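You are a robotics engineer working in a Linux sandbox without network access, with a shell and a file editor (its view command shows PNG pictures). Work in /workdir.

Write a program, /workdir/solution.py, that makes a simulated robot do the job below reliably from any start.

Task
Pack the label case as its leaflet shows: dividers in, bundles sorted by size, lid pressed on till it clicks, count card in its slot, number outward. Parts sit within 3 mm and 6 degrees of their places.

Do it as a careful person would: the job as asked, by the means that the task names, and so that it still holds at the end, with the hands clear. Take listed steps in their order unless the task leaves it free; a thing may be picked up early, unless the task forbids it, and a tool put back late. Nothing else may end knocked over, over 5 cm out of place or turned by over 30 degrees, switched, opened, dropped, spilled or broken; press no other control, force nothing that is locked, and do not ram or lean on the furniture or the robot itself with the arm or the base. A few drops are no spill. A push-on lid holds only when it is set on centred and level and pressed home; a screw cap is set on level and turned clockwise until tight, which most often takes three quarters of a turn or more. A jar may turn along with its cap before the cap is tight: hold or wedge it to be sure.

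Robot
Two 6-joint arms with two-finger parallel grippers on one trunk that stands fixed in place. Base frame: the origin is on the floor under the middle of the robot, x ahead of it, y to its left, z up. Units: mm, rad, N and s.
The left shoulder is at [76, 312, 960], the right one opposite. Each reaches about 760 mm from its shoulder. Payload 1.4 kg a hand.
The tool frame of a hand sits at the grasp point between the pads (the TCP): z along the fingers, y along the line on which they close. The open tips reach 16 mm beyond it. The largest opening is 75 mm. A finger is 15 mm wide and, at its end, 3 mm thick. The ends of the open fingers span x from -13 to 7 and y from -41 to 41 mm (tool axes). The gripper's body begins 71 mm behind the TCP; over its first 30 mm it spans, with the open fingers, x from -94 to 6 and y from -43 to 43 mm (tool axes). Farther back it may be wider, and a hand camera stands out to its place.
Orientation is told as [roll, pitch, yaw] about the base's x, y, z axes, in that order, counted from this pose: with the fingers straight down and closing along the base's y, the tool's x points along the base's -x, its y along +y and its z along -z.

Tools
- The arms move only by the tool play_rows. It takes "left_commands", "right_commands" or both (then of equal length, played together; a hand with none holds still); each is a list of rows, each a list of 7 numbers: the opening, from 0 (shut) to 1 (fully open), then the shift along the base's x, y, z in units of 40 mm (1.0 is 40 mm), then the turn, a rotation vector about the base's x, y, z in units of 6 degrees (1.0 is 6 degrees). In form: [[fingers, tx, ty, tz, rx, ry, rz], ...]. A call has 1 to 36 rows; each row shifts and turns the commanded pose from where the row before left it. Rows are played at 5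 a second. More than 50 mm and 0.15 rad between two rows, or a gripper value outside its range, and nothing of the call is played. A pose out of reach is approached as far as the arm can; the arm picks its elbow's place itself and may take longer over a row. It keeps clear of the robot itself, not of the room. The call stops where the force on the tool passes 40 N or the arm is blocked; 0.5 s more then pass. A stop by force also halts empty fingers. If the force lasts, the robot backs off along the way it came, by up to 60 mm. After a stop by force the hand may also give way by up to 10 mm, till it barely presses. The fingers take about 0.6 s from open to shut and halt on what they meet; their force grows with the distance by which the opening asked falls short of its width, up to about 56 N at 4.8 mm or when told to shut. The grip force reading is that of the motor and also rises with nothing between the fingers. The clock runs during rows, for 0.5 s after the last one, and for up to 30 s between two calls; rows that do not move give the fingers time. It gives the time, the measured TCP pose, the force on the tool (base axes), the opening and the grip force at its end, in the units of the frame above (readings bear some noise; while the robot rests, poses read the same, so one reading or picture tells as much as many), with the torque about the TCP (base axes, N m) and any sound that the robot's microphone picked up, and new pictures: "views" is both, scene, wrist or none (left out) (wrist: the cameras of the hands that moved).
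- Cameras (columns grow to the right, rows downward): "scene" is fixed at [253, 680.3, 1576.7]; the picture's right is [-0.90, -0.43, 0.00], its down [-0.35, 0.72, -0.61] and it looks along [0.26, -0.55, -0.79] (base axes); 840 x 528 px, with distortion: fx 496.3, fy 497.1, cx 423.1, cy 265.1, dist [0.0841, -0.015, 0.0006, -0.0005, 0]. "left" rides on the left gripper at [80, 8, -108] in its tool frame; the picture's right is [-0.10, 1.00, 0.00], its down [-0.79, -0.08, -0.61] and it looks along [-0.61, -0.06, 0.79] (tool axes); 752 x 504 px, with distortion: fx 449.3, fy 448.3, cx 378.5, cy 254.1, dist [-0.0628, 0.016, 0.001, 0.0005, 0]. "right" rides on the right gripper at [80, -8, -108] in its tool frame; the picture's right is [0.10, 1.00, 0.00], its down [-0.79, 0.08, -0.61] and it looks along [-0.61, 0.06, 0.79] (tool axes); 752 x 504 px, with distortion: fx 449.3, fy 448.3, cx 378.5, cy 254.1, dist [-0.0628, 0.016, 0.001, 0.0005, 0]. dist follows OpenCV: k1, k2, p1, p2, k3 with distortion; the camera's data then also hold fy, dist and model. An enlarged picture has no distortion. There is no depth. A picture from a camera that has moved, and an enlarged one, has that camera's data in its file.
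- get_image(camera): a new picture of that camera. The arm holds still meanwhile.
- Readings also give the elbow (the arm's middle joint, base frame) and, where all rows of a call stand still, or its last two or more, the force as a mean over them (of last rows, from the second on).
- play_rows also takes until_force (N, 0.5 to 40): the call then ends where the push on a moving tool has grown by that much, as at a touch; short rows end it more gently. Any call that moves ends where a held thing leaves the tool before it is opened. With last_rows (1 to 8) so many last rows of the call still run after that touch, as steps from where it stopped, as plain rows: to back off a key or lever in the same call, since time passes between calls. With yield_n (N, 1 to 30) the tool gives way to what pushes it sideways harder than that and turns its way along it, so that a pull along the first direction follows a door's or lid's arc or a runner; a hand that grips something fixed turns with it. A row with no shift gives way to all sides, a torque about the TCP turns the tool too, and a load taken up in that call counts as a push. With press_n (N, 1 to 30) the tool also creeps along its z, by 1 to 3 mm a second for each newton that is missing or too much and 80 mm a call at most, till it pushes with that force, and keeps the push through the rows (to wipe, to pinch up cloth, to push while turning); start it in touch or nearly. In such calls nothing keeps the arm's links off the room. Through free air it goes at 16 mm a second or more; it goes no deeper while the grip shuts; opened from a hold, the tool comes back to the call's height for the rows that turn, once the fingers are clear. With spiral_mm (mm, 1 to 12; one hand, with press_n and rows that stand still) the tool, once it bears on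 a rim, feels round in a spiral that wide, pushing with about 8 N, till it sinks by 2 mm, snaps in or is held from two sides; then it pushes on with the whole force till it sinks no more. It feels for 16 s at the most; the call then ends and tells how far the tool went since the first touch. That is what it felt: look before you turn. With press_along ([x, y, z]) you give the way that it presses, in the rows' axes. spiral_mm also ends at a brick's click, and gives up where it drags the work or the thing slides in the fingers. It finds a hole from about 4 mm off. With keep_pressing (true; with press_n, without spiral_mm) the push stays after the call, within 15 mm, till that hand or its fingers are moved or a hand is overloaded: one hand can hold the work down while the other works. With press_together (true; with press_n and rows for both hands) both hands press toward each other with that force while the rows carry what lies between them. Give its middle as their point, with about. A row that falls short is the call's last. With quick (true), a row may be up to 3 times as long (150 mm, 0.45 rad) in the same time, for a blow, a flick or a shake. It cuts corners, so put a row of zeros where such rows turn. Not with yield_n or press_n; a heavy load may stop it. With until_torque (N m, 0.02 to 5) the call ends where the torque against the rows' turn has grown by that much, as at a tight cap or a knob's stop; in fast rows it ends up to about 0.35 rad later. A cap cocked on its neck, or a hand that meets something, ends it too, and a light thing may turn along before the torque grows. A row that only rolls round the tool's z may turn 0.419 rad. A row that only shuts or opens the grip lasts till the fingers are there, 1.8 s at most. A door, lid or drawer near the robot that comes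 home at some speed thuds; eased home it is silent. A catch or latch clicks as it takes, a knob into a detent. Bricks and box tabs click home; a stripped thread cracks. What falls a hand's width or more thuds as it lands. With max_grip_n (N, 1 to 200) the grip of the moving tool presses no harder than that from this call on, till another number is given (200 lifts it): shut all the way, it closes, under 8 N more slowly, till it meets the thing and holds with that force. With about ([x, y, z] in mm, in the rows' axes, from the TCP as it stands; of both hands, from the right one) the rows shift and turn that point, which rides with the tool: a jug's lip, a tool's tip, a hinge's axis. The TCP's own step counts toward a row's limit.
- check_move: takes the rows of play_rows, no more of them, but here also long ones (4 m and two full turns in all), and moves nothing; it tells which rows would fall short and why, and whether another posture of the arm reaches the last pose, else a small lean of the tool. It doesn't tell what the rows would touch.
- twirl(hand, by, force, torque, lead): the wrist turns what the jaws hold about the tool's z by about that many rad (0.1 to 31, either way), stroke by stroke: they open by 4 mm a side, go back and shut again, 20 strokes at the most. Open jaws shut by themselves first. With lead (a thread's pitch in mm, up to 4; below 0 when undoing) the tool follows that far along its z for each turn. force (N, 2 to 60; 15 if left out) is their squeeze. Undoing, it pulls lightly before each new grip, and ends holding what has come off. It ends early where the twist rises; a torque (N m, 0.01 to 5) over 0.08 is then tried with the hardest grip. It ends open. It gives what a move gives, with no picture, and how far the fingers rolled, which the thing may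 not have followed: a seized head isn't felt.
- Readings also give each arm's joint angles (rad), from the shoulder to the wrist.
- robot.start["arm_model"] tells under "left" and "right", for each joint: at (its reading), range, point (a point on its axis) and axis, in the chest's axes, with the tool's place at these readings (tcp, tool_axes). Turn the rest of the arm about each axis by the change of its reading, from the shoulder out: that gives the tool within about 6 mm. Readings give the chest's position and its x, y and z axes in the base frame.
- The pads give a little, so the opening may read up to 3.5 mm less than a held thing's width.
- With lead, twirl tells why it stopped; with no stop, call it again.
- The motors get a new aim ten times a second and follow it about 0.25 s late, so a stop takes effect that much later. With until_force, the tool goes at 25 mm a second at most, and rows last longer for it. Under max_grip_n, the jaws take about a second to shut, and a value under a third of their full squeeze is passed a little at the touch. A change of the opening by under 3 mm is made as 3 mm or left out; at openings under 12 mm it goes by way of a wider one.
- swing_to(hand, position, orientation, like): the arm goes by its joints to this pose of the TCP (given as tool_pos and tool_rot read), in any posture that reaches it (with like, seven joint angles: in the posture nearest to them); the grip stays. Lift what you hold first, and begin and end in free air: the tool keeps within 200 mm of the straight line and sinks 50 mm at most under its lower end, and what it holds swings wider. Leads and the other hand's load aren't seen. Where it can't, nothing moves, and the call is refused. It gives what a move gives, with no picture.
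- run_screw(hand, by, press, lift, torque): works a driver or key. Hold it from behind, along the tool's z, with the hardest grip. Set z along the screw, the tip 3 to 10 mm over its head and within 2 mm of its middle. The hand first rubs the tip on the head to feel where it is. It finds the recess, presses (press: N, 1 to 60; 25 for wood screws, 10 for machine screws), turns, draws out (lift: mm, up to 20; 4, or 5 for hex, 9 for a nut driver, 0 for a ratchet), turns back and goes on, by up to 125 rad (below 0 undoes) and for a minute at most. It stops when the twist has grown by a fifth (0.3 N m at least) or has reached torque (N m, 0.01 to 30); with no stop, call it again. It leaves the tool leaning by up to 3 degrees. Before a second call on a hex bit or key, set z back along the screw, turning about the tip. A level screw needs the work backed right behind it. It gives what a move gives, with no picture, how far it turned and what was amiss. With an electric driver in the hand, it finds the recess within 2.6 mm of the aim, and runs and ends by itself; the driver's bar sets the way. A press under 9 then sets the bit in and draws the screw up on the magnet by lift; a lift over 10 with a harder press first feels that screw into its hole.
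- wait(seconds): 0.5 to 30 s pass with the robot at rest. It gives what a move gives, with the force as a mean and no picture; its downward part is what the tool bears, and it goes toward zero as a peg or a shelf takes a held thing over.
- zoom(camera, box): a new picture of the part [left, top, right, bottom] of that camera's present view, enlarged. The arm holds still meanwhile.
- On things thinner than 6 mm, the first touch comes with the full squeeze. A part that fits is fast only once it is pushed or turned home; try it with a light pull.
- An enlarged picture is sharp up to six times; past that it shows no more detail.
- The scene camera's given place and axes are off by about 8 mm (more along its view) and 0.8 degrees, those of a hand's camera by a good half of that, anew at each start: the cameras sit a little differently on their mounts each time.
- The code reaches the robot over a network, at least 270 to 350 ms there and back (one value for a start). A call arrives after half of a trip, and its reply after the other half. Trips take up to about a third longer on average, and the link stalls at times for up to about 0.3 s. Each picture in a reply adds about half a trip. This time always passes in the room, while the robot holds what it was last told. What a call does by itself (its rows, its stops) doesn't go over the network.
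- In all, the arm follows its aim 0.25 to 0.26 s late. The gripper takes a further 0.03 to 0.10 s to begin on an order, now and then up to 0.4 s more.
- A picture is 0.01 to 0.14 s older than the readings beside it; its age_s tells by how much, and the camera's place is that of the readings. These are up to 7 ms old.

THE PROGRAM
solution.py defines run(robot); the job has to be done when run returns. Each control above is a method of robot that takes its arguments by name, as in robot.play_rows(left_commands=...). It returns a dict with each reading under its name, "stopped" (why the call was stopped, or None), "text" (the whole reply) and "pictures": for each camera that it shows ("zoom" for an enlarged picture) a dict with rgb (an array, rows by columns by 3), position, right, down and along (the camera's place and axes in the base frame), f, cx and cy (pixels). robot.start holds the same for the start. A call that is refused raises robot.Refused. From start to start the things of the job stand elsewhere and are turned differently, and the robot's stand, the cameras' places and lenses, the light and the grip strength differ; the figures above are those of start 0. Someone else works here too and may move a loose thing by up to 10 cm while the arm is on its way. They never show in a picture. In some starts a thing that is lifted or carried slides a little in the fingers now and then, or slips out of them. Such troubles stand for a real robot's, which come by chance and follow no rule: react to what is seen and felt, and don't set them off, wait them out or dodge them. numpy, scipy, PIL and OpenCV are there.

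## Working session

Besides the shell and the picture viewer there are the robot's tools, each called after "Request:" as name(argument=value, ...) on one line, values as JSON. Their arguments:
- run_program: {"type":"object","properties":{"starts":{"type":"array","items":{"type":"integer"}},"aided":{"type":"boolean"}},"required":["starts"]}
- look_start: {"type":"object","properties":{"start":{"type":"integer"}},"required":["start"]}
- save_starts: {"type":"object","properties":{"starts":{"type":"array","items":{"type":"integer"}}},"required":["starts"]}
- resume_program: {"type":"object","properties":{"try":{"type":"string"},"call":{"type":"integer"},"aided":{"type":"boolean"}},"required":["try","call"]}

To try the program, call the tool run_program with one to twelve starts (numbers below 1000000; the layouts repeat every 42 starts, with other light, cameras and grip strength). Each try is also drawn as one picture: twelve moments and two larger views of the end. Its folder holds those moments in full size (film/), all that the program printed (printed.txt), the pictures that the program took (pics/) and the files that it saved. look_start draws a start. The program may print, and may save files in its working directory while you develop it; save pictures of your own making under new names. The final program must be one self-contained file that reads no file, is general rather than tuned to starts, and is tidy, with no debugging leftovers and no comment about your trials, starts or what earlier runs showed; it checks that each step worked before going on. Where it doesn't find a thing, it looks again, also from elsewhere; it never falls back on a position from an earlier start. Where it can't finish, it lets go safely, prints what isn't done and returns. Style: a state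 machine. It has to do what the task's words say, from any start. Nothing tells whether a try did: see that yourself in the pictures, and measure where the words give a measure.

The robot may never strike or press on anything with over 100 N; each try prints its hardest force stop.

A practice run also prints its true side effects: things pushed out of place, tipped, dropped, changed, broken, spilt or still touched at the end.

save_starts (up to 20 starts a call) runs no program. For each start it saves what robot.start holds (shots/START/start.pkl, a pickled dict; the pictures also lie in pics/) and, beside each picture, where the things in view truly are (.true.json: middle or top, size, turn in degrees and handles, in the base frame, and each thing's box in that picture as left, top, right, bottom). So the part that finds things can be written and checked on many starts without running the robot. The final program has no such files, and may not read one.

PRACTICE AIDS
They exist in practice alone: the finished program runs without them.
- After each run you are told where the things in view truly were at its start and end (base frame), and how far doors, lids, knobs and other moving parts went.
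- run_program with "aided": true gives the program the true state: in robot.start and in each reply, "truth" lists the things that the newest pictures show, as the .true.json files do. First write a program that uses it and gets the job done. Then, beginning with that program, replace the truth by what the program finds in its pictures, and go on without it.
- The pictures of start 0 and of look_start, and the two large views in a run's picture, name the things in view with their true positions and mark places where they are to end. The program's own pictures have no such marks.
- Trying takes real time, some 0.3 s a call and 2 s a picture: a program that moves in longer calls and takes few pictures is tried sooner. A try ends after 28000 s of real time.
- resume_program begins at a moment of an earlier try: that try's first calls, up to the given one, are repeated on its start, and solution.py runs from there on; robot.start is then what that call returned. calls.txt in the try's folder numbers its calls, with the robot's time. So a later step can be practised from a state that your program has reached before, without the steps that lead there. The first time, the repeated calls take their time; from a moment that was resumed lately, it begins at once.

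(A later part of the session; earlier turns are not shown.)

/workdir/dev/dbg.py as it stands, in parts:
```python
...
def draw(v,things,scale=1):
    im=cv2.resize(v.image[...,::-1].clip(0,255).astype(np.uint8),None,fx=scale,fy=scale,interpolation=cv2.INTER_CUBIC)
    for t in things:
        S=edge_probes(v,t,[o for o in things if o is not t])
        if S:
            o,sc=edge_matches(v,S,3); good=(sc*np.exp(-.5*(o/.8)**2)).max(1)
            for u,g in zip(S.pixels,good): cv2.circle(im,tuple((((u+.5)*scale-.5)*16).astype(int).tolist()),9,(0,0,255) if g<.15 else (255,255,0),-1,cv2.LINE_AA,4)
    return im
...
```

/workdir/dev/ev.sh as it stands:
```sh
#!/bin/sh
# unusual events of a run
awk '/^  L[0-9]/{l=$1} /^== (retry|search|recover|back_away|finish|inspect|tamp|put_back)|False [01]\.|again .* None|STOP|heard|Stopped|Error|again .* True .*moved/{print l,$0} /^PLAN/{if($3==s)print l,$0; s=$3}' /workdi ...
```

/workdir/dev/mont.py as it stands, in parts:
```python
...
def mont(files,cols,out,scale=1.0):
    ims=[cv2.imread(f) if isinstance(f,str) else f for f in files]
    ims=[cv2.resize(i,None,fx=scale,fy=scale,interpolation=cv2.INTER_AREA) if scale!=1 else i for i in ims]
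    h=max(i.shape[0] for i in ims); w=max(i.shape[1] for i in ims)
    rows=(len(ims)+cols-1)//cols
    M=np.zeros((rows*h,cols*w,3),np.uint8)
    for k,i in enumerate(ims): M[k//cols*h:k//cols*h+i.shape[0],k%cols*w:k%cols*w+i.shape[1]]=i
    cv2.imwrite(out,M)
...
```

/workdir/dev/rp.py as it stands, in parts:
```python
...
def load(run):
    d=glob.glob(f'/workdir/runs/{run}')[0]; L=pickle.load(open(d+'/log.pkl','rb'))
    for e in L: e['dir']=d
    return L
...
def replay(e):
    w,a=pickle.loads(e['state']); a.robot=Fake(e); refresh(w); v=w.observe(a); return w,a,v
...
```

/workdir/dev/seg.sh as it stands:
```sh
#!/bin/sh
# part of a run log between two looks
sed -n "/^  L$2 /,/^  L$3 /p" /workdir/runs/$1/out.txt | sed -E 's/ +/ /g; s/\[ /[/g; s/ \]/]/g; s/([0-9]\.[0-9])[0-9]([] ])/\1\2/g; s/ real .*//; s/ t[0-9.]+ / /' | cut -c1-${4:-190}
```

```bash
cd /workdir && for r in 47 151; do echo "=== $r"; sh dev/ev.sh 023_start$r 150 | head -40; done
```

```text
=== 47
L9 again cloth False 0.38/74 at [-45 -119 6 ] [89 -0 91] moved [0 0 0] [0 0 0] 
L9 PLAN step 0 lid at [-127 -0 12] left w 56 gap 7 slide cost -31 grip [0 -18 0] skew 0
L11 PLAN step 0 case at [-1 -0 0] left w 3 gap 7 slide cost 2 grip [0 -39 0] skew 0
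L13 PLAN step 0 divider at [-33 245 13] left w 2 gap 7 pack cost 10 grip [0 -36 0] skew 20
L25 == retry #91 
L29 PLAN step 1 divider at [-33 245 13] left w 2 gap 7 pack cost 9 grip [0 -27 0] skew 20
L38 PLAN step 2 xl at [-219 105 12] left w 27 gap 7 pack cost 2 grip [0 -27 0] skew 0
L77 PLAN step 6 xxl at [-213 -276 12] left w 27 gap 7 pack cost 3 grip [0 -39 0] skew 0
L121 == inspect #388 
L134 #422 t647 l n1 g0 d [-0 0 -3] w 55 50  EXTRA {'heard': 'snap'}
L135 == retry #429 
L139 == retry #438 
L152 == retry #471 
L153 == retry #474 
L155 == retry #479 
L157 == retry #484 
L159 == retry #489 
L161 == retry #494 
L161 == put_back #495 
L169 again lid False 0.35/241 at [-151 -27 12 ] [-0 0 1] ERR [6 -0 -16]
L170 again lid False 0.36/211 at [-151 -27 12 ] [-0 0 1] ERR [6 -0 -16]
L171 PLAN step 11 lid at [-152 -28 12] left w 56 gap 7 pack cost 1 grip [0 -15 0] skew 0
L172 #522 t796 l n4 g70 d [-0 -0 -21] w 69 0  {'until_force': 15} STOP  4 (left hand): the force on the tool changed by as much as was asked; the comm
L172 == back_away #522 
L173 again lid False 0.43/144 at [-151 -27 12] [-1 -8 2] ERR [6 -0 -16]
L173 again red False 0.28/108 at [-219 -35 12] [0 0 177] ERR [9 4 0 ]
L173 == search #525 
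L182 == search #548 
L191 == search #570 
L200 == search #594 
L209 == search #618 
L219 again cloth False 0.43/77 at [-200 -370 11] [82 -4 8] moved [0 0 0] [0 0 0] 
L219 == search #642 
L228 == search #666 
L237 == search #690 
L246 == search #712 
L255 == search #736 
L264 == search #760 
L273 == search #782 
L282 Stopped: too many tries at the lid
=== 151
L8 PLAN step 0 lid at [-127 1 12] right w 56 gap 7 slide cost -28 grip [0 -12 0] skew 0
L9 again lid False 0.18/280 at [-126 0 12] [-0 -0 -0] ERR [-13 -57 0]
L9 == search #23 
L10 PLAN step 0 lid at [-112 59 12] right w 56 gap 7 slide cost -28 grip [0 -24 0] skew 0
L12 PLAN step 0 case at [-1 -1 0] left w 3 gap 7 slide cost 3 grip [0 -30 0] skew 0
L14 PLAN step 0 divider at [-33 245 13] left w 2 gap 7 pack cost 4 grip [0 -30 180] skew 0
L22 == retry #76 
L51 PLAN step 3 xl at [-210 -273 14] right w 44 gap 7 relay cost 6 grip [0 -60 -90] skew 0
L56 PLAN step 3 xl at [-170 249 12] left w 27 gap 7 pack cost 1 grip [0 -18 180] skew 0
L129 == back_away #402 
L130 PLAN step 10 xxxl at [-238 29 12] right w 27 gap 7 pack cost 1 grip [0 -24 0] skew 0
L138 == inspect #430 
L146 == retry #451 
L157 == retry #474 
L158 == retry #477 
L167 == retry #497 
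L178 == retry #521 
L183 == retry #532 
L185 == retry #537 
L187 == retry #542 
L187 == put_back #543 
L192 #554 t883 l n3 g0 d [2 0 -9] w 55 59  STOP  3 (left hand): the force on the tool passed its limit at 43 N (the readings are from after the stop);
L195 again lid False 0.12/195 at [-137 -31 20 ] [-0 0 1] ERR [-10 -3 -9]
L196 again lid False 0.10/223 at [-137 -31 20 ] [-0 0 1] ERR [-10 -3 -9]
L197 again lid False 0.29/286 at [-128 -34 20 ] [-0 -0 2] ERR [-0 -6 -9]
L198 again lid False 0.27/270 at [-127 -34 20 ] [-0 0 2] ERR [0 -6 -9]
L198 == search #567 
L200 again xxxl False 0.00/92 at [-232 36 1] [-3 86 -137] ERR [-129 8 -14 ]
L207 == search #591 
L216 == search #614 
L225 == search #636 
L234 == search #660 
L243 == search #682 
L252 == search #704 
L261 == search #728 
L270 == search #750 
L279 == search #772 
L288 == search #796 
L297 == search #818 
L306 == search #840 
```

```bash
cd /workdir && sh dev/seg.sh 023_start47 121 140 200 | grep -v '^== \(carry\|choose\)' | head -90
```

```text
 L121 #388 tool [-55.3 -106.1 91.5] lag -2.5 case [-49.9 18.6] 0.7 b1.00/77 c0.81/119
 again xxxl True 0.83/88 at [-48.8 -106.1 15.9] [-0. -0. 1.] moved [-0.6 0.5 -0.0] [-0.1 -0.1 0.6] ERR [0.7 0.9 -0.]
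== inspect #388
 #389 r n25 g75 d [-343.9 -515.1 128.2] w 74.6 0.0 F [-0.7, 1.0, 0.0] 
 #390 l n19 g75 d [258. -373.2 -98.3] w 74.9 0.1 F [1.7, -0.1, -0.4] 
 L122 #391 tool [-139.6 24.8 126.9] lag 0.9 case [-51.3 17.7] 1.3 b0.55/262 c0.83/622
 again divider True 0.72/74 at [-50.9 -2.2 16.9] [-0. -0. 1.] moved [-0. 0.2 -0.0] [-0. -0. -0.1] ERR [0.7 -0.3 -0.]
 again divider True 0.75/63 at [-53.2 95.3 17.] [-0. -0. -0.] moved [-0.0 1.1 0.] [-0.1 -0.1 -1.6] ERR [0.4 0.4 0.]
 again xl True 0.93/73 at [-53.4 113.8 16.] [-0. 0. 2.] moved [0.0 -0.1 -0.] [-0. 0.1 0.4] ERR [0.2 -0.1 -0.]
 again xl True 0.97/74 at [-55.5 142.2 16.] [-0. -0. 2.] moved [0.0 -0.2 0.0] [-0.1 0.1 0.1] ERR [0.1 -0.7 -0.]
 again xxl True 0.94/89 at [-51.6 74.7 16.] [-0. -0. 1.] moved [0.6 -0.0 -0.] [-0.1 0. -1.] ERR [-0.1 -0.3 -0.]
 again xxl True 0.99/68 at [-52.9 45.7 16.] [-0. -0. 1.] moved [0.1 0.2 0.0] [-0. 0.1 0.3] ERR [-0.3 -0.2 0.]
 again xxl True 0.86/73 at [-52.4 17.5 16.0] [0. -0. 1.] moved [0.2 0.3 0.0] [-0.1 0.1 -0.] ERR [0.2 -0.4 0.]
 again xxxl True 0.76/89 at [-50.0 -22.3 16.0] [0. -0. 1.] moved [0.7 -0.5 0.0] [0. 0.1 -0.2] ERR [-0.5 -0.3 0.]
 again xxxl True 0.78/55 at [-49.8 -50.6 16.0] [-0. -0. 1.] moved [0.1 0.5 0.0] [-0.1 0.1 0.3] ERR [-0.3 -0.6 0.]
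 again xxxl True 0.81/53 at [-50.1 -78.5 16.0] [-0. -0. 1.] moved [0.7 0.2 0.0] [-0.1 0.1 -0.1] ERR [-0.6 -0.6 0.]
 again xxxl True 0.87/69 at [-49.3 -106.5 16.] [0. -0. 2.] moved [-0.4 0.5 0.0] [0.1 0.1 -0.4] ERR [0.2 0.4 0.]
PLAN step 11 lid at [-161. -27. 12.] left w 56.0 gap 7.0 pack cost 1.8 grip [0. -36. 0.] skew 0 target [0. -0. 20.] [0. 0. 0.]
== approach #391
 #392 l n8 g70 d [-27.7 -49.8 -47.8] w 69.9 0.1 F [0.9, -0.9, 0.1] 
 L123 #393 tool [-167.0 -27.1 80.6] lag 0.4 case [-51.2 17.2] 1.4 b0.88/115 c0.80/500
 again lid True 0.71/224 at [-162.1 -27.7 12.2] [0. -0. 1.] moved [-0.9 -0.3 0.] [0.4 0.1 0.3] ERR [0.4 -0.8 0.2]
== grasp #393
 #394 l n2 g70 d [-1.2 -1.0 -7.5] w 69.9 0.1 F [0.4, 0.2, 0.7] 
 #395 l n4 g70 d [-0.3 0.0 -22.6] w 69.9 0.1 F [-1.1, 0.9, -0.1] {'until_force': 15} 
 #396 l n1 g70 d [-0.0 -0.1 -0.5] w 69.9 0.1 F [-1.9, 0.2, 0.3] {'until_force': 15} 
 #397 l n2 g0 d [0. 0. 0.] w 55.4 49.9 F [-0.9, -0.2, 1.3] {'max_grip_n': 200} 
 #398 l n4 g0 d [1.0 0.8 18.0] w 55.4 49.9 F [-0.7, -0.3, -3.5] 
 #399 l n10 g0 d [111.8 41.2 23.] w 55.4 50.1 F [-6.6, 2.0, -1.2] 
 L124 #400 tool [-58.3 18.7 89.5] lag -1.3 case [-51.1 17.7] 1.2 b1.00/73 c0.79/233 h0.50/218 h0.53/222 off [-1.5 1.2 29.5] [0.2 0.4 0.5] slide [0.9 -0.0 0.6] 0.2 ERR [-0.1 0. -1.2]
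== insert #400
 #401 l n1 g0 d [0.1 0.0 -3.0] w 55.4 49.2 F [3.1, -1.6, -0.3] 
 L125 #402 tool [-59.1 17.4 84.4] lag -2.3 case [-51. 18.2] 1.4 b1.00/71 c0.85/349 h0.48/219 h0.55/214 off [-6.5 -1.0 26.8] [0.1 4.1 0.1] slide [2.7 -0.2 -3.5] 3.7 ERR [-3. 0.2 2.1]
 #403 l n1 g0 d [2.6 1.3 -2.4] w 55.4 50.4 F [6.7, -3.0, -1.6] 
 L126 #404 tool [-55.7 18.4 82.1] lag -2.3 case [-51.0 17.7] 1.3 b1.00/60 c0.78/269 h0.59/213 h0.53/214 off [-0.6 0.0 24.8] [-0.2 0.3 -0.2] slide [2.5 -0.3 -3.5] 3.6 ERR [-3.1 -1.2 1.]
 #405 l n1 g0 d [-0.1 -0.7 0.7] w 55.4 49.9 F [4.4, -2.3, -2.8] 
 L127 #406 tool [-55. 17.4 83.9] lag -0.9 case [-51.7 16.9] 1.3 b1.00/77 c0.77/220 h0.43/213 h0.56/202 off [-5.4 0.0 31.6] [-0.4 -0.9 -0.2] slide [4.3 -0.2 -11.4] 2.5 ERR [-8.6 -1. 5.8]
 #407 l n2 g0 d [5.9 -1.0 -4.3] w 55.4 49.9 F [-2.5, 1.3, -0.4] 
 L128 #408 tool [-49.7 16.2 82.9] lag 1.4 case [-51.8 18.4] 1.4 b1.00/76 c0.74/176 h0.48/202 h0.55/203 off [-0.1 -2.5 30.5] [-0.3 -0.3 -0.6] slide [4.2 -0.2 -11.2] 2.4 ERR [-8.4 -0.2 5.7]
 #409 l n1 g0 d [-0.1 2.3 -1.1] w 55.4 50.0 F [-0.6, -0.2, 0.8] 
 L129 #410 tool [-48.9 18.0 82.0] lag 1.1 case [-51.5 18.6] 1.4 b1.00/76 c0.72/178 h0.55/204 h0.57/205 off [0.3 -0.7 29.5] [0.0 -0.2 -0.2] slide [4.1 -0.2 -11.0] 2.4 ERR [-8.6 -0.1 5.7]
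 #411 l n4 g0 d [-0.5 -0.1 -13.4] w 55.4 49.9 F [-6.8, 1.6, 9.2] 
 L130 #412 tool [-44.7 18.3 79.4] lag 0.1 case [-51.4 19.2] 1.5 b1.00/74 c0.73/152 h0.39/200 h0.55/201 off [2.7 -1.1 25.4] [0.1 6.4 -0.0] slide [7.0 -0.2 -11.5] 10.4 ERR [-9.1 1.1 3.7]
 #413 l n4 g0 d [-6.5 1.3 -11.8] w 55.4 49.3 F [0.5, -1.6, 10.5] 
 L131 #414 tool [-42.3 18.5 76.5] lag -0.5 case [-52.1 19.5] 1.7 b1.00/71 c0.75/115 h0.32/132 h0.24/109 off [10.8 -1.6 23.7] [0.5 -2.4 0.0] slide [5.9 -0.4 -12.4] 10.1 ERR [-3.7 0.9 3.9]
 #415 l n4 g0 d [-10.7 1.8 -8.8] w 55.4 49.8 F [1.0, -1.3, 11.9] 
 L132 #416 tool [-42.6 19.5 76.5] lag -0.6 case [-52.4 19.6] 1.7 b1.00/71 c0.76/113 h0.33/132 h0.38/127 off [11.7 -0.7 23.3] [0.5 -2.6 0.7] slide [6.0 -0.2 -12.0] 10.8 ERR [-3.1 1. 3.6]
 #417 l n4 g0 d [-11.6 1.1 -8.4] w 55.4 49.7 F [2.4, -1.9, 13.7] 
 L133 #418 tool [-43.7 21.1 76.5] lag -0.4 case [-52.9 20.0] 1.3 b1.00/71 c0.80/120 h0.40/129 h0.43/198 off [10.8 0.1 23.9] [-0.3 -2.8 -0.5] slide [5.8 -0.3 -12.6] 10.7 ERR [-3.5 1.2 5.2]
 #419 l n4 g0 d [-10.7 -0.0 -8.7] w 55.4 49.5 F [3.5, -1.2, 15.0] 
 L134 #420 tool [-44.2 19.6 75.3] lag -0.8 case [-53.8 18.2] 1.0 b1.00/72 c0.76/135 h0.26/110 h0.40/117 off [11.1 0.3 20.7] [-0.7 -2.7 -0.1] slide [7.2 -0.3 -11.2] 10.5 ERR [-4.1 -0.4 3.]
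 #421 l n1 g0 d [-11.0 -0.9 -2.4] w 55.9 49.7 F [-0.4, 1.3, 9.6] 
 #422 l n1 g0 d [-0.0 0. -3.6] w 55.4 50.0 F [-1.0, 0.3, 13.1] EXTRA {'heard': 'snap'}
 #423 l n1 g0 d [-0.0 0. -3.6] w 55.4 50.0 F [-5.8, 1.2, 17.6] 
 #424 l n1 g0 d [-0.0 0. -3.6] w 55.4 50.1 F [-8.7, 4.8, 22.4] 
 #425 l n1 g0 d [-0.0 0. -3.6] w 55.4 50.0 F [-9.6, 3.8, 26.6] 
 #426 l n1 g0 d [-0.0 0. -3.5] w 55.4 50.1 F [-11.9, 4.0, 25.4] 
 L135 #427 tool [-62.0 18.5 56.8] lag -1.9 case [-57.1 18.5] 1.2 b0.39/59 c0.82/428 h0.36/154 h0.42/172 off [-6.9 -0.5 3.1] [-0.6 2.0 -0.1] slide [7.0 -0.2 -12.2] 10.2 ERR [-10.5 0.1 2.4]
== press #427
 #428 l n15 g0 d [0. 0. 0.] w 55.4 50.0 F [-10.6, 2.6, 24.8] {'press_n': 26, 'press_along': [0, 0, -1]} 
 #429 l n12 g0 d [0. 0. 0.] w 55.4 50.2 F [4.1, -0.3, 2.6] {'press_n': 1, 'press_along': [0, 0, -1]} 
== retry #429
 #430 l n3 g0 d [0.1 0. 14.9] w 55.4 49.7 F [3.8, -1.3, -0.9] 
 #431 l n4 g0 d [20.3 -0.4 13.7] w 55.4 50.0 F [-4.7, 2.3, 1.7] 
 L136 #432 tool [-77.3 18.8 57.8] lag -0.1 case [-73.0 18.8] 1.2 b0.09/77 c0.65/455 h0.39/197 h0.56/199 off [-9.0 -0.5 5.4] [-0.1 5.6 -0.2] slide [6. -0.2 -12.5] 8.0 ERR [-4.5 -2.7 1.6]
== insert #432
 #433 l n6 g0 d [6.3 -0.0 21.0] w 55.4 50.0 F [0.4, 0.2, -4.3] 
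 L137 #434 tool [-83.1 22.7 70.2] lag -0.1 case [-78.9 24.3] 0.7 b0.78/82 c0.28/354 c0.83/435 c0.83/435 c0.83/435 h0.33/205 h0.33/208 off [-7.4 -1.2 17.6] [1.6 2.1 0.7] slide [6.2 -0.2 -12.8] 8.0 ERR 
 #435 l n3 g0 d [6.3 2.1 9.7] w 55.4 50.1 F [2.6, -0.5, -5.1] 
 L138 #436 tool [-77.7 24.2 80.6] lag -0.1 case [-71.7 24.5] 0.3 b0.09/99 c0.06/158 b0.18/104 c0.27/325 c0.83/435 c0.84/433 c0.16/544 h0.33/241 h0.48/203 off [-8.2 -0.6 27.8] [0.2 0.4 0.7] slide [6.3 
 #437 l n2 g0 d [7.4 0.1 -0.0] w 55.4 49.6 F [-7.0, 1.7, -4.8] 
 L139 #438 tool [-69.3 24.1 83.9] lag 2.4 case [-71.7 24.5] 0.3 b0.23/87 c0.31/64 b0.24/87 c0.25/340 c0.30/537 c0.37/518 c0.30/488 h0.28/289 h0.29/287 off [0.8 -0.8 31.2] [0. -0.1 -0.1] slide [6.0 -0.
== retry #438
 #439 l n3 g0 d [0.5 -0.6 17.4] w 55.4 50.1 F [0.7, -0.5, -7.0] 
 #440 l n9 g0 d [-82.4 6.8 39.2] w 55.4 50.3 F [0.1, -0.9, -4.6] 
 L140 #441 tool [-144.1 30.2 138.2] lag -0.1 case [-71.7 24.5] 0.3 b0.36/327 c0.13/850 b0.37/326 c0.12/845 c0.06/432 c0.17/255 c0.06/429 h0.47/190 h0.42/208 off [-86.3 5.5 88.5] [0.3 22.2 0.0] slide [
```

```bash
cd /workdir && cat dev/m2.py dev/m3.py dev/rp.py; sh dev/seg.sh 023_start151 139 158 200 | grep -v '^== \(carry\|choose\)\|again' | head -70
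```

```text
# montage of looks from several runs: mode run:idx ...
from rp import *
mode=sys.argv[1]; ims=[]
if os.path.exists('/workdir/pics/m1.png'): os.remove('/workdir/pics/m1.png')
for s in sys.argv[2:]:
    r,i=s.split(':'); w,a,v=replay(load(r.replace('_','_start'))[int(i)])
    if mode=='c': u=v.project(apply(a.tool,[0,0,22])); ims+=[crop(v,w.others(),u,(80,105),2,l) for l in(False,True)]
    else: ims.append(draw(v,w.others() if mode=='f' else [],.8))
mont(ims,4 if mode=='c' else 2,'/workdir/pics/m1.png')
# one look, large, with overlay
from rp import *
ims=[]
if os.path.exists('/workdir/pics/m1.png'): os.remove('/workdir/pics/m1.png')
r,i=sys.argv[1].split(':'); w,a,v=replay(load(r.replace('_','_start'))[int(i)])
cv2.imwrite('/workdir/pics/m1.png',draw(v,w.others(),1.8))
"""Replays logged looks."""
from wrap import *
def load(run):
    d=glob.glob(f'/workdir/runs/{run}')[0]; L=pickle.load(open(d+'/log.pkl','rb'))
    for e in L: e['dir']=d
    return L
def picture(e):
    c,k,meta=e['pic']; f=sorted(glob.glob(e['dir']+f'/pics/*_{c}.png'),key=lambda f:int(os.path.basename(f).split('_')[0]))[k-(c=='zoom')]
    return dict(meta,rgb=cv2.imread(f)[...,::-1])
class Fake:
    def __init__(s,e): s.e=e
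    def get_image(s,camera): return dict(pictures={camera:picture(s.e)})
def refresh(w):
    for k,v in Workplace().__dict__.items(): w.__dict__.setdefault(k,v)
    for t in w.others():
        keep={k:v for k,v in t.__dict__.items() if k in('print_seen','packed','covariance')}; t.__init__(t.kind,t.pose); t.__dict__.update(keep)
    for k,v in Workplace().__dict__.items(): w.__dict__.setdefault(k,v)
def replay(e):
    w,a=pickle.loads(e['state']); a.robot=Fake(e); refresh(w); v=w.observe(a); return w,a,v
def crop(v,things,centre,half,scale,lines=True):
    im=draw(v,things if lines else [],scale); u=(np.array(centre)*scale).astype(int); h=np.array(half)*scale
    u=np.clip(u,h,np.array(im.shape[1::-1])-h).astype(int); h=h.astype(int); return im[u[1]-h[1]:u[1]+h[1],u[0]-h[0]:u[0]+h[0]]
def true_of(e,kind,near):
    c=[np.array(u['centre'])-e['W']-(12*Z if kind=='lid' else 0) for u in e['truth'] if KIND.get(u['name'])==kind]
    return min(c,key=lambda p:length(p-near)) if c else None
if __name__=='__main__':
    run,mode,*idx=sys.argv[1:]; L=load(run); ims=[]
    if os.path.exists('/workdir/pics/m1.png'): os.remove('/workdir/pics/m1.png')
    for i in map(int,idx):
        w,a,v=replay(L[i])
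        if mode=='f': ims.append(draw(v,w.others(),.85))
        if mode=='r': ims.append(draw(v,[],.85))
        if mode=='c':
            u=v.project(apply(a.tool,[0,0,22])); ims+=[crop(v,w.others(),u,(80,105),2,l) for l in(False,True)]
    mont(ims,2 if mode in 'fr' else 4,'/workdir/pics/m1.png')
 L139 #433 tool [-130.6 77.7 138.4] lag 1.6 case [-43.1 57.8] 0.7 b0.53/285 c0.84/806
PLAN step 11 lid at [-144. -29. 12.] left w 56.0 gap 7.0 pack cost 1.6 grip [0. -33. 0.] skew 0 target [-0. 0. 20.] [0. 0. 0.]
== approach #433
 #434 l n8 g70 d [-23.3 -110.6 -52.1] w 69.9 0.1 F [-1.4, 2.2, 0.4] 
 L140 #435 tool [-150.2 -27.4 82.7] lag 1.5 case [-42.7 57.4] 0.8 b0.98/91 c0.85/386
== grasp #435
 #436 l n2 g70 d [-0.2 -1.1 -8.1] w 69.9 0.1 F [1.8, -1.7, 0.7] 
 #437 l n4 g70 d [-0.1 -0.3 -22.2] w 69.9 0.0 F [0.9, -1.5, 1.1] {'until_force': 15} 
 #438 l n2 g0 d [0. 0. 0.] w 55.2 58.7 F [-0.2, 1.2, 1.2] {'max_grip_n': 200} 
 #439 l n4 g0 d [0.0 -0.9 18.3] w 55.2 58.9 F [-0.9, -0.4, -2.2] 
 #440 l n9 g0 d [104.4 90.4 23.1] w 55.2 58.5 F [6.3, -3.5, -1.4] 
 L141 #441 tool [-50.1 59.3 88.3] lag -2.2 case [-43.4 57.8] 0.7 b0.84/125 c0.87/300 h0.43/217 h0.47/212 off [-1.6 2.0 28.0] [0.6 0.6 0.1] slide [0.7 0.2 0.9] -0.1 ERR [0.4 -0.1 -0.8]
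== insert #441
 #442 l n1 g0 d [0.1 -0.9 -2.] w 55.2 59.1 F [2.8, -2.2, -1.3] 
 L142 #443 tool [-50.1 59.1 86.9] lag -1.4 case [-43.7 57.7] 0.5 b0.86/119 c0.84/308 h0.45/220 h0.47/216 off [-0.9 1.7 26.7] [0.2 0.0 0.3] slide [0.7 0.2 0.8] -0.1 ERR [0.9 -0.6 -1.1]
 #444 l n4 g0 d [-1.0 -0.9 -13.0] w 55.2 58.6 F [2.4, -1.4, -1.5] 
 L143 #445 tool [-50.9 58.4 75.3] lag -0.1 case [-43.5 57.5] 0.7 b0.85/106 c0.85/331 h0.38/211 h0.60/237 off [-7.4 0.7 21.3] [0.3 2. 0.3] slide [1.9 -0.0 -7.3] 2.0 ERR [-5.4 -0.7 5.5]
 #446 l n2 g0 d [4.3 0.2 -5.9] w 55.2 59.3 F [3.5, -2.4, -0.4] 
 L144 #447 tool [-48.3 58.2 67.7] lag -1.0 case [-43.3 57.7] 0.8 b0.87/95 c0.84/331 h0.31/131 h0.51/127 off [-9.6 -0.1 16.6] [0.3 1.6 1.1] slide [4.9 -0.3 -12.7] 2.9 ERR [-10.4 -1.5 7.8]
 #448 l n2 g0 d [5.6 1.0 -2.] w 55.2 58.9 F [2.3, -2.5, 2.5] 
 L145 #449 tool [-47.9 58.9 63.4] lag -0.1 case [-42.1 58.4] 0.6 b0.87/91 c0.88/356 h0.54/149 h0.55/147 off [-10.6 -0.4 12.3] [0.1 1.4 0.7] slide [5.1 -0.5 -13.] 3.0 ERR [-9.2 0. 7.5]
 #450 l n3 g0 d [8.9 0.6 3.0] w 55.2 59.4 F [-6.9, 3.2, -0.4] 
 L146 #451 tool [-39.4 59.3 64.5] lag -1.0 case [-42.1 58.4] 0.6 b0.86/77 c0.15/317 c0.07/529 c0.08/603 c0.17/734 h0.42/156 h0.50/166 off [-1.5 0.1 13.3] [0.2 0.7 -0.8] slide [4.9 -0.5 -12.7] 3.0 ERR 
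== retry #451
 #452 l n3 g0 d [-1.0 -0.2 13.9] w 55.2 58.6 F [-4.4, 3.2, -1.0] 
 #453 l n7 g0 d [-91.9 23.6 49.2] w 55.2 58.6 F [3.1, -2.5, -0.5] 
 L147 #454 tool [-124.0 81.5 135.6] lag -0.5 case [-34.5 57.8] -1.8 b0.95/264 c0.82/823 h0.59/220 h0.62/218 off [-101.0 26.0 86.2] [3.0 14.8 -11.9] slide [4.9 -0.4 -12.6] 2.9 ERR [-11. 2. 9.5]
 #455 l n7 g0 d [93.6 -23.7 -48.2] w 55.2 58.5 F [4.2, -3.8, -0.9] 
 L148 #456 tool [-32.3 55.4 84.4] lag 0.3 case [-33.9 58.5] -1.8 b0.94/83 c0.83/165 h0.37/215 h0.45/214 off [-2.2 -4.0 33.1] [-0.2 -0.0 -0.8] slide [4.9 -0.5 -12.7] 3.0 ERR [-8.6 0.5 7.4]
== insert #456
 #457 l n2 g0 d [1.5 3.5 -5.0] w 55.2 58.7 F [-2.0, 0.1, 1.6] 
 L149 #458 tool [-29.8 57.6 82.6] lag 2.2 case [-33.3 58.8] -1.8 b0.95/76 c0.84/152 h0.34/216 h0.39/216 off [-0.1 -2.0 31.3] [0.0 -0.3 -0.2] slide [4.9 -0.5 -12.7] 3.0 ERR [-8.9 -0.2 6.5]
 #459 l n1 g0 d [0.4 0.7 -1.2] w 55.2 59.2 F [2.2, -3.5, 3.5] 
 L150 #460 tool [-29.3 58.5 82.1] lag 2.1 case [-33.0 58.7] -1.9 b0.89/84 c0.82/150 h0.34/214 h0.37/215 off [0.1 -0.9 30.8] [0.1 -0.5 0.0] slide [4.9 -0.5 -12.8] 3.0 ERR [-8.4 0.8 7.1]
 #461 l n1 g0 d [-0.0 0.5 -0.8] w 55.2 58.7 F [2.3, -3.5, 5.1] 
 L151 #462 tool [-28.9 59.3 82.2] lag 2.2 case [-32.9 59.1] -1.8 b0.89/83 c0.83/144 h0.37/217 h0.44/232 off [0.5 -0.6 30.8] [0.0 -0.8 -0.0] slide [4.9 -0.5 -12.7] 3.0 ERR [-8.8 0.6 7.1]
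 #463 l n1 g0 d [-0.0 0.5 -0.9] w 55.2 58.4 F [-5.4, 1.1, 4.7] 
 L152 #464 tool [-28.3 60.1 82.2] lag 2.1 case [-32.8 59.2] -1.8 b0.94/80 c0.84/134 h0.37/220 h0.38/226 off [1.2 -0.0 30.8] [-0.1 -0.8 -0.2] slide [4.8 -0.5 -12.6] 3.0 ERR [-8. 0.2 6.]
 #465 l n1 g0 d [-0.4 0.0 -0.9] w 55.2 58.8 F [-2.2, -0.1, 4.7] 
 L153 #466 tool [-27.8 60.2 82.1] lag 2.2 case [-32.9 59.2] -1.8 b0.95/79 c0.84/131 h0.36/220 h0.38/222 off [1.5 0.1 30.8] [-0.0 -0.6 -0.0] slide [4.9 -0.5 -12.7] 3.0 ERR [-7.8 0.4 7.1]
 #467 l n4 g0 d [-2.4 -0.2 -13.8] w 55.2 59.0 F [-4.7, 0.7, 13.0] 
 L154 #468 tool [-25.6 60.1 80.0] lag -0.2 case [-33.8 60.3] -1.7 b0.97/75 c0.81/118 h0.57/210 h0.57/208 off [5.6 -0.6 28.5] [0.8 -1.9 -0.3] slide [4.8 -0.3 -12.5] 3.1 ERR [-6.6 0.6 5.7]
 #469 l n4 g0 d [-6.9 1.3 -14.2] w 55.5 59.0 F [-1.2, -0.1, 15.2] 
 L155 #470 tool [-19.8 59.2 75.5] lag -0.0 case [-33.9 59.9] -1.9 b0.98/66 c0.83/71 h0.22/194 h0.37/226 off [12.1 -1.4 24.3] [-0.2 -3.3 -0.0] slide [4.7 -0.1 -12.9] 3.0 ERR [-3.2 0.5 5.5]
 #471 l n5 g0 d [-12.6 1. -10.2] w 55.5 58.9 F [-0.4, 1.0, 17.2] 
 L156 #472 tool [-18.7 59.2 73.9] lag -0.3 case [-34.3 59.4] -2.1 b0.95/66 c0.73/74 h0.23/178 h0.48/286 off [13.5 -1.1 22.4] [-1.2 -3.4 -0.1] slide [4.9 -0.1 -12.8] 3.1 ERR [-3.2 0.3 5.7]
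 #473 l n5 g0 d [-13.9 -0.2 -8.7] w 55.5 59.1 F [3.2, -0.3, 18.2] 
 L157 #474 tool [-20.8 57.3 72.9] lag -0.5 case [-35.8 57.0] -2.1 b0.70/66 c0.78/98 h0.37/248 h0.74/155 off [21.7 -1.5 16.9] [0.4 2.3 -0.5] slide [0.8 -0.3 -3.5] 8.3 ERR [4.5 -3.5 2.1]
== retry #474
 #475 l n3 g0 d [-0.2 0.2 14.5] w 55.5 58.9 F [-0.8, 2.3, 3.2] 
 #476 l n6 g0 d [-12.3 -0.3 18.3] w 55.5 58.2 F [1.1, -0.6, 9.6] 
 L158 #477 tool [-68.2 63.8 74.3] lag -0.2 case [-35.8 57.0] -2.1 b0.60/115 c0.09/497 c0.06/768 c0.05/627 c0.07/782 h0.25/188 h0.48/196 off [-28.5 5.4 17.9] [1.1 6.7 -0.1] slide [0.8 -0.4 -3.6] 8.3 ER
```

```bash
cd /workdir/dev && python3 - <<'E'
from rp import *
ims=[]
for s in ('023_151:142','023_47:124'):
    r,i=s.split(':'); w,a,v=replay(load(r.replace('_','_start'))[int(i)])
    ims+=[draw(v,[w.held],1.0),draw(v,[],1.0)]
mont(ims,2,'/workdir/pics/m1.png')
E
```

```text
(no output)
```

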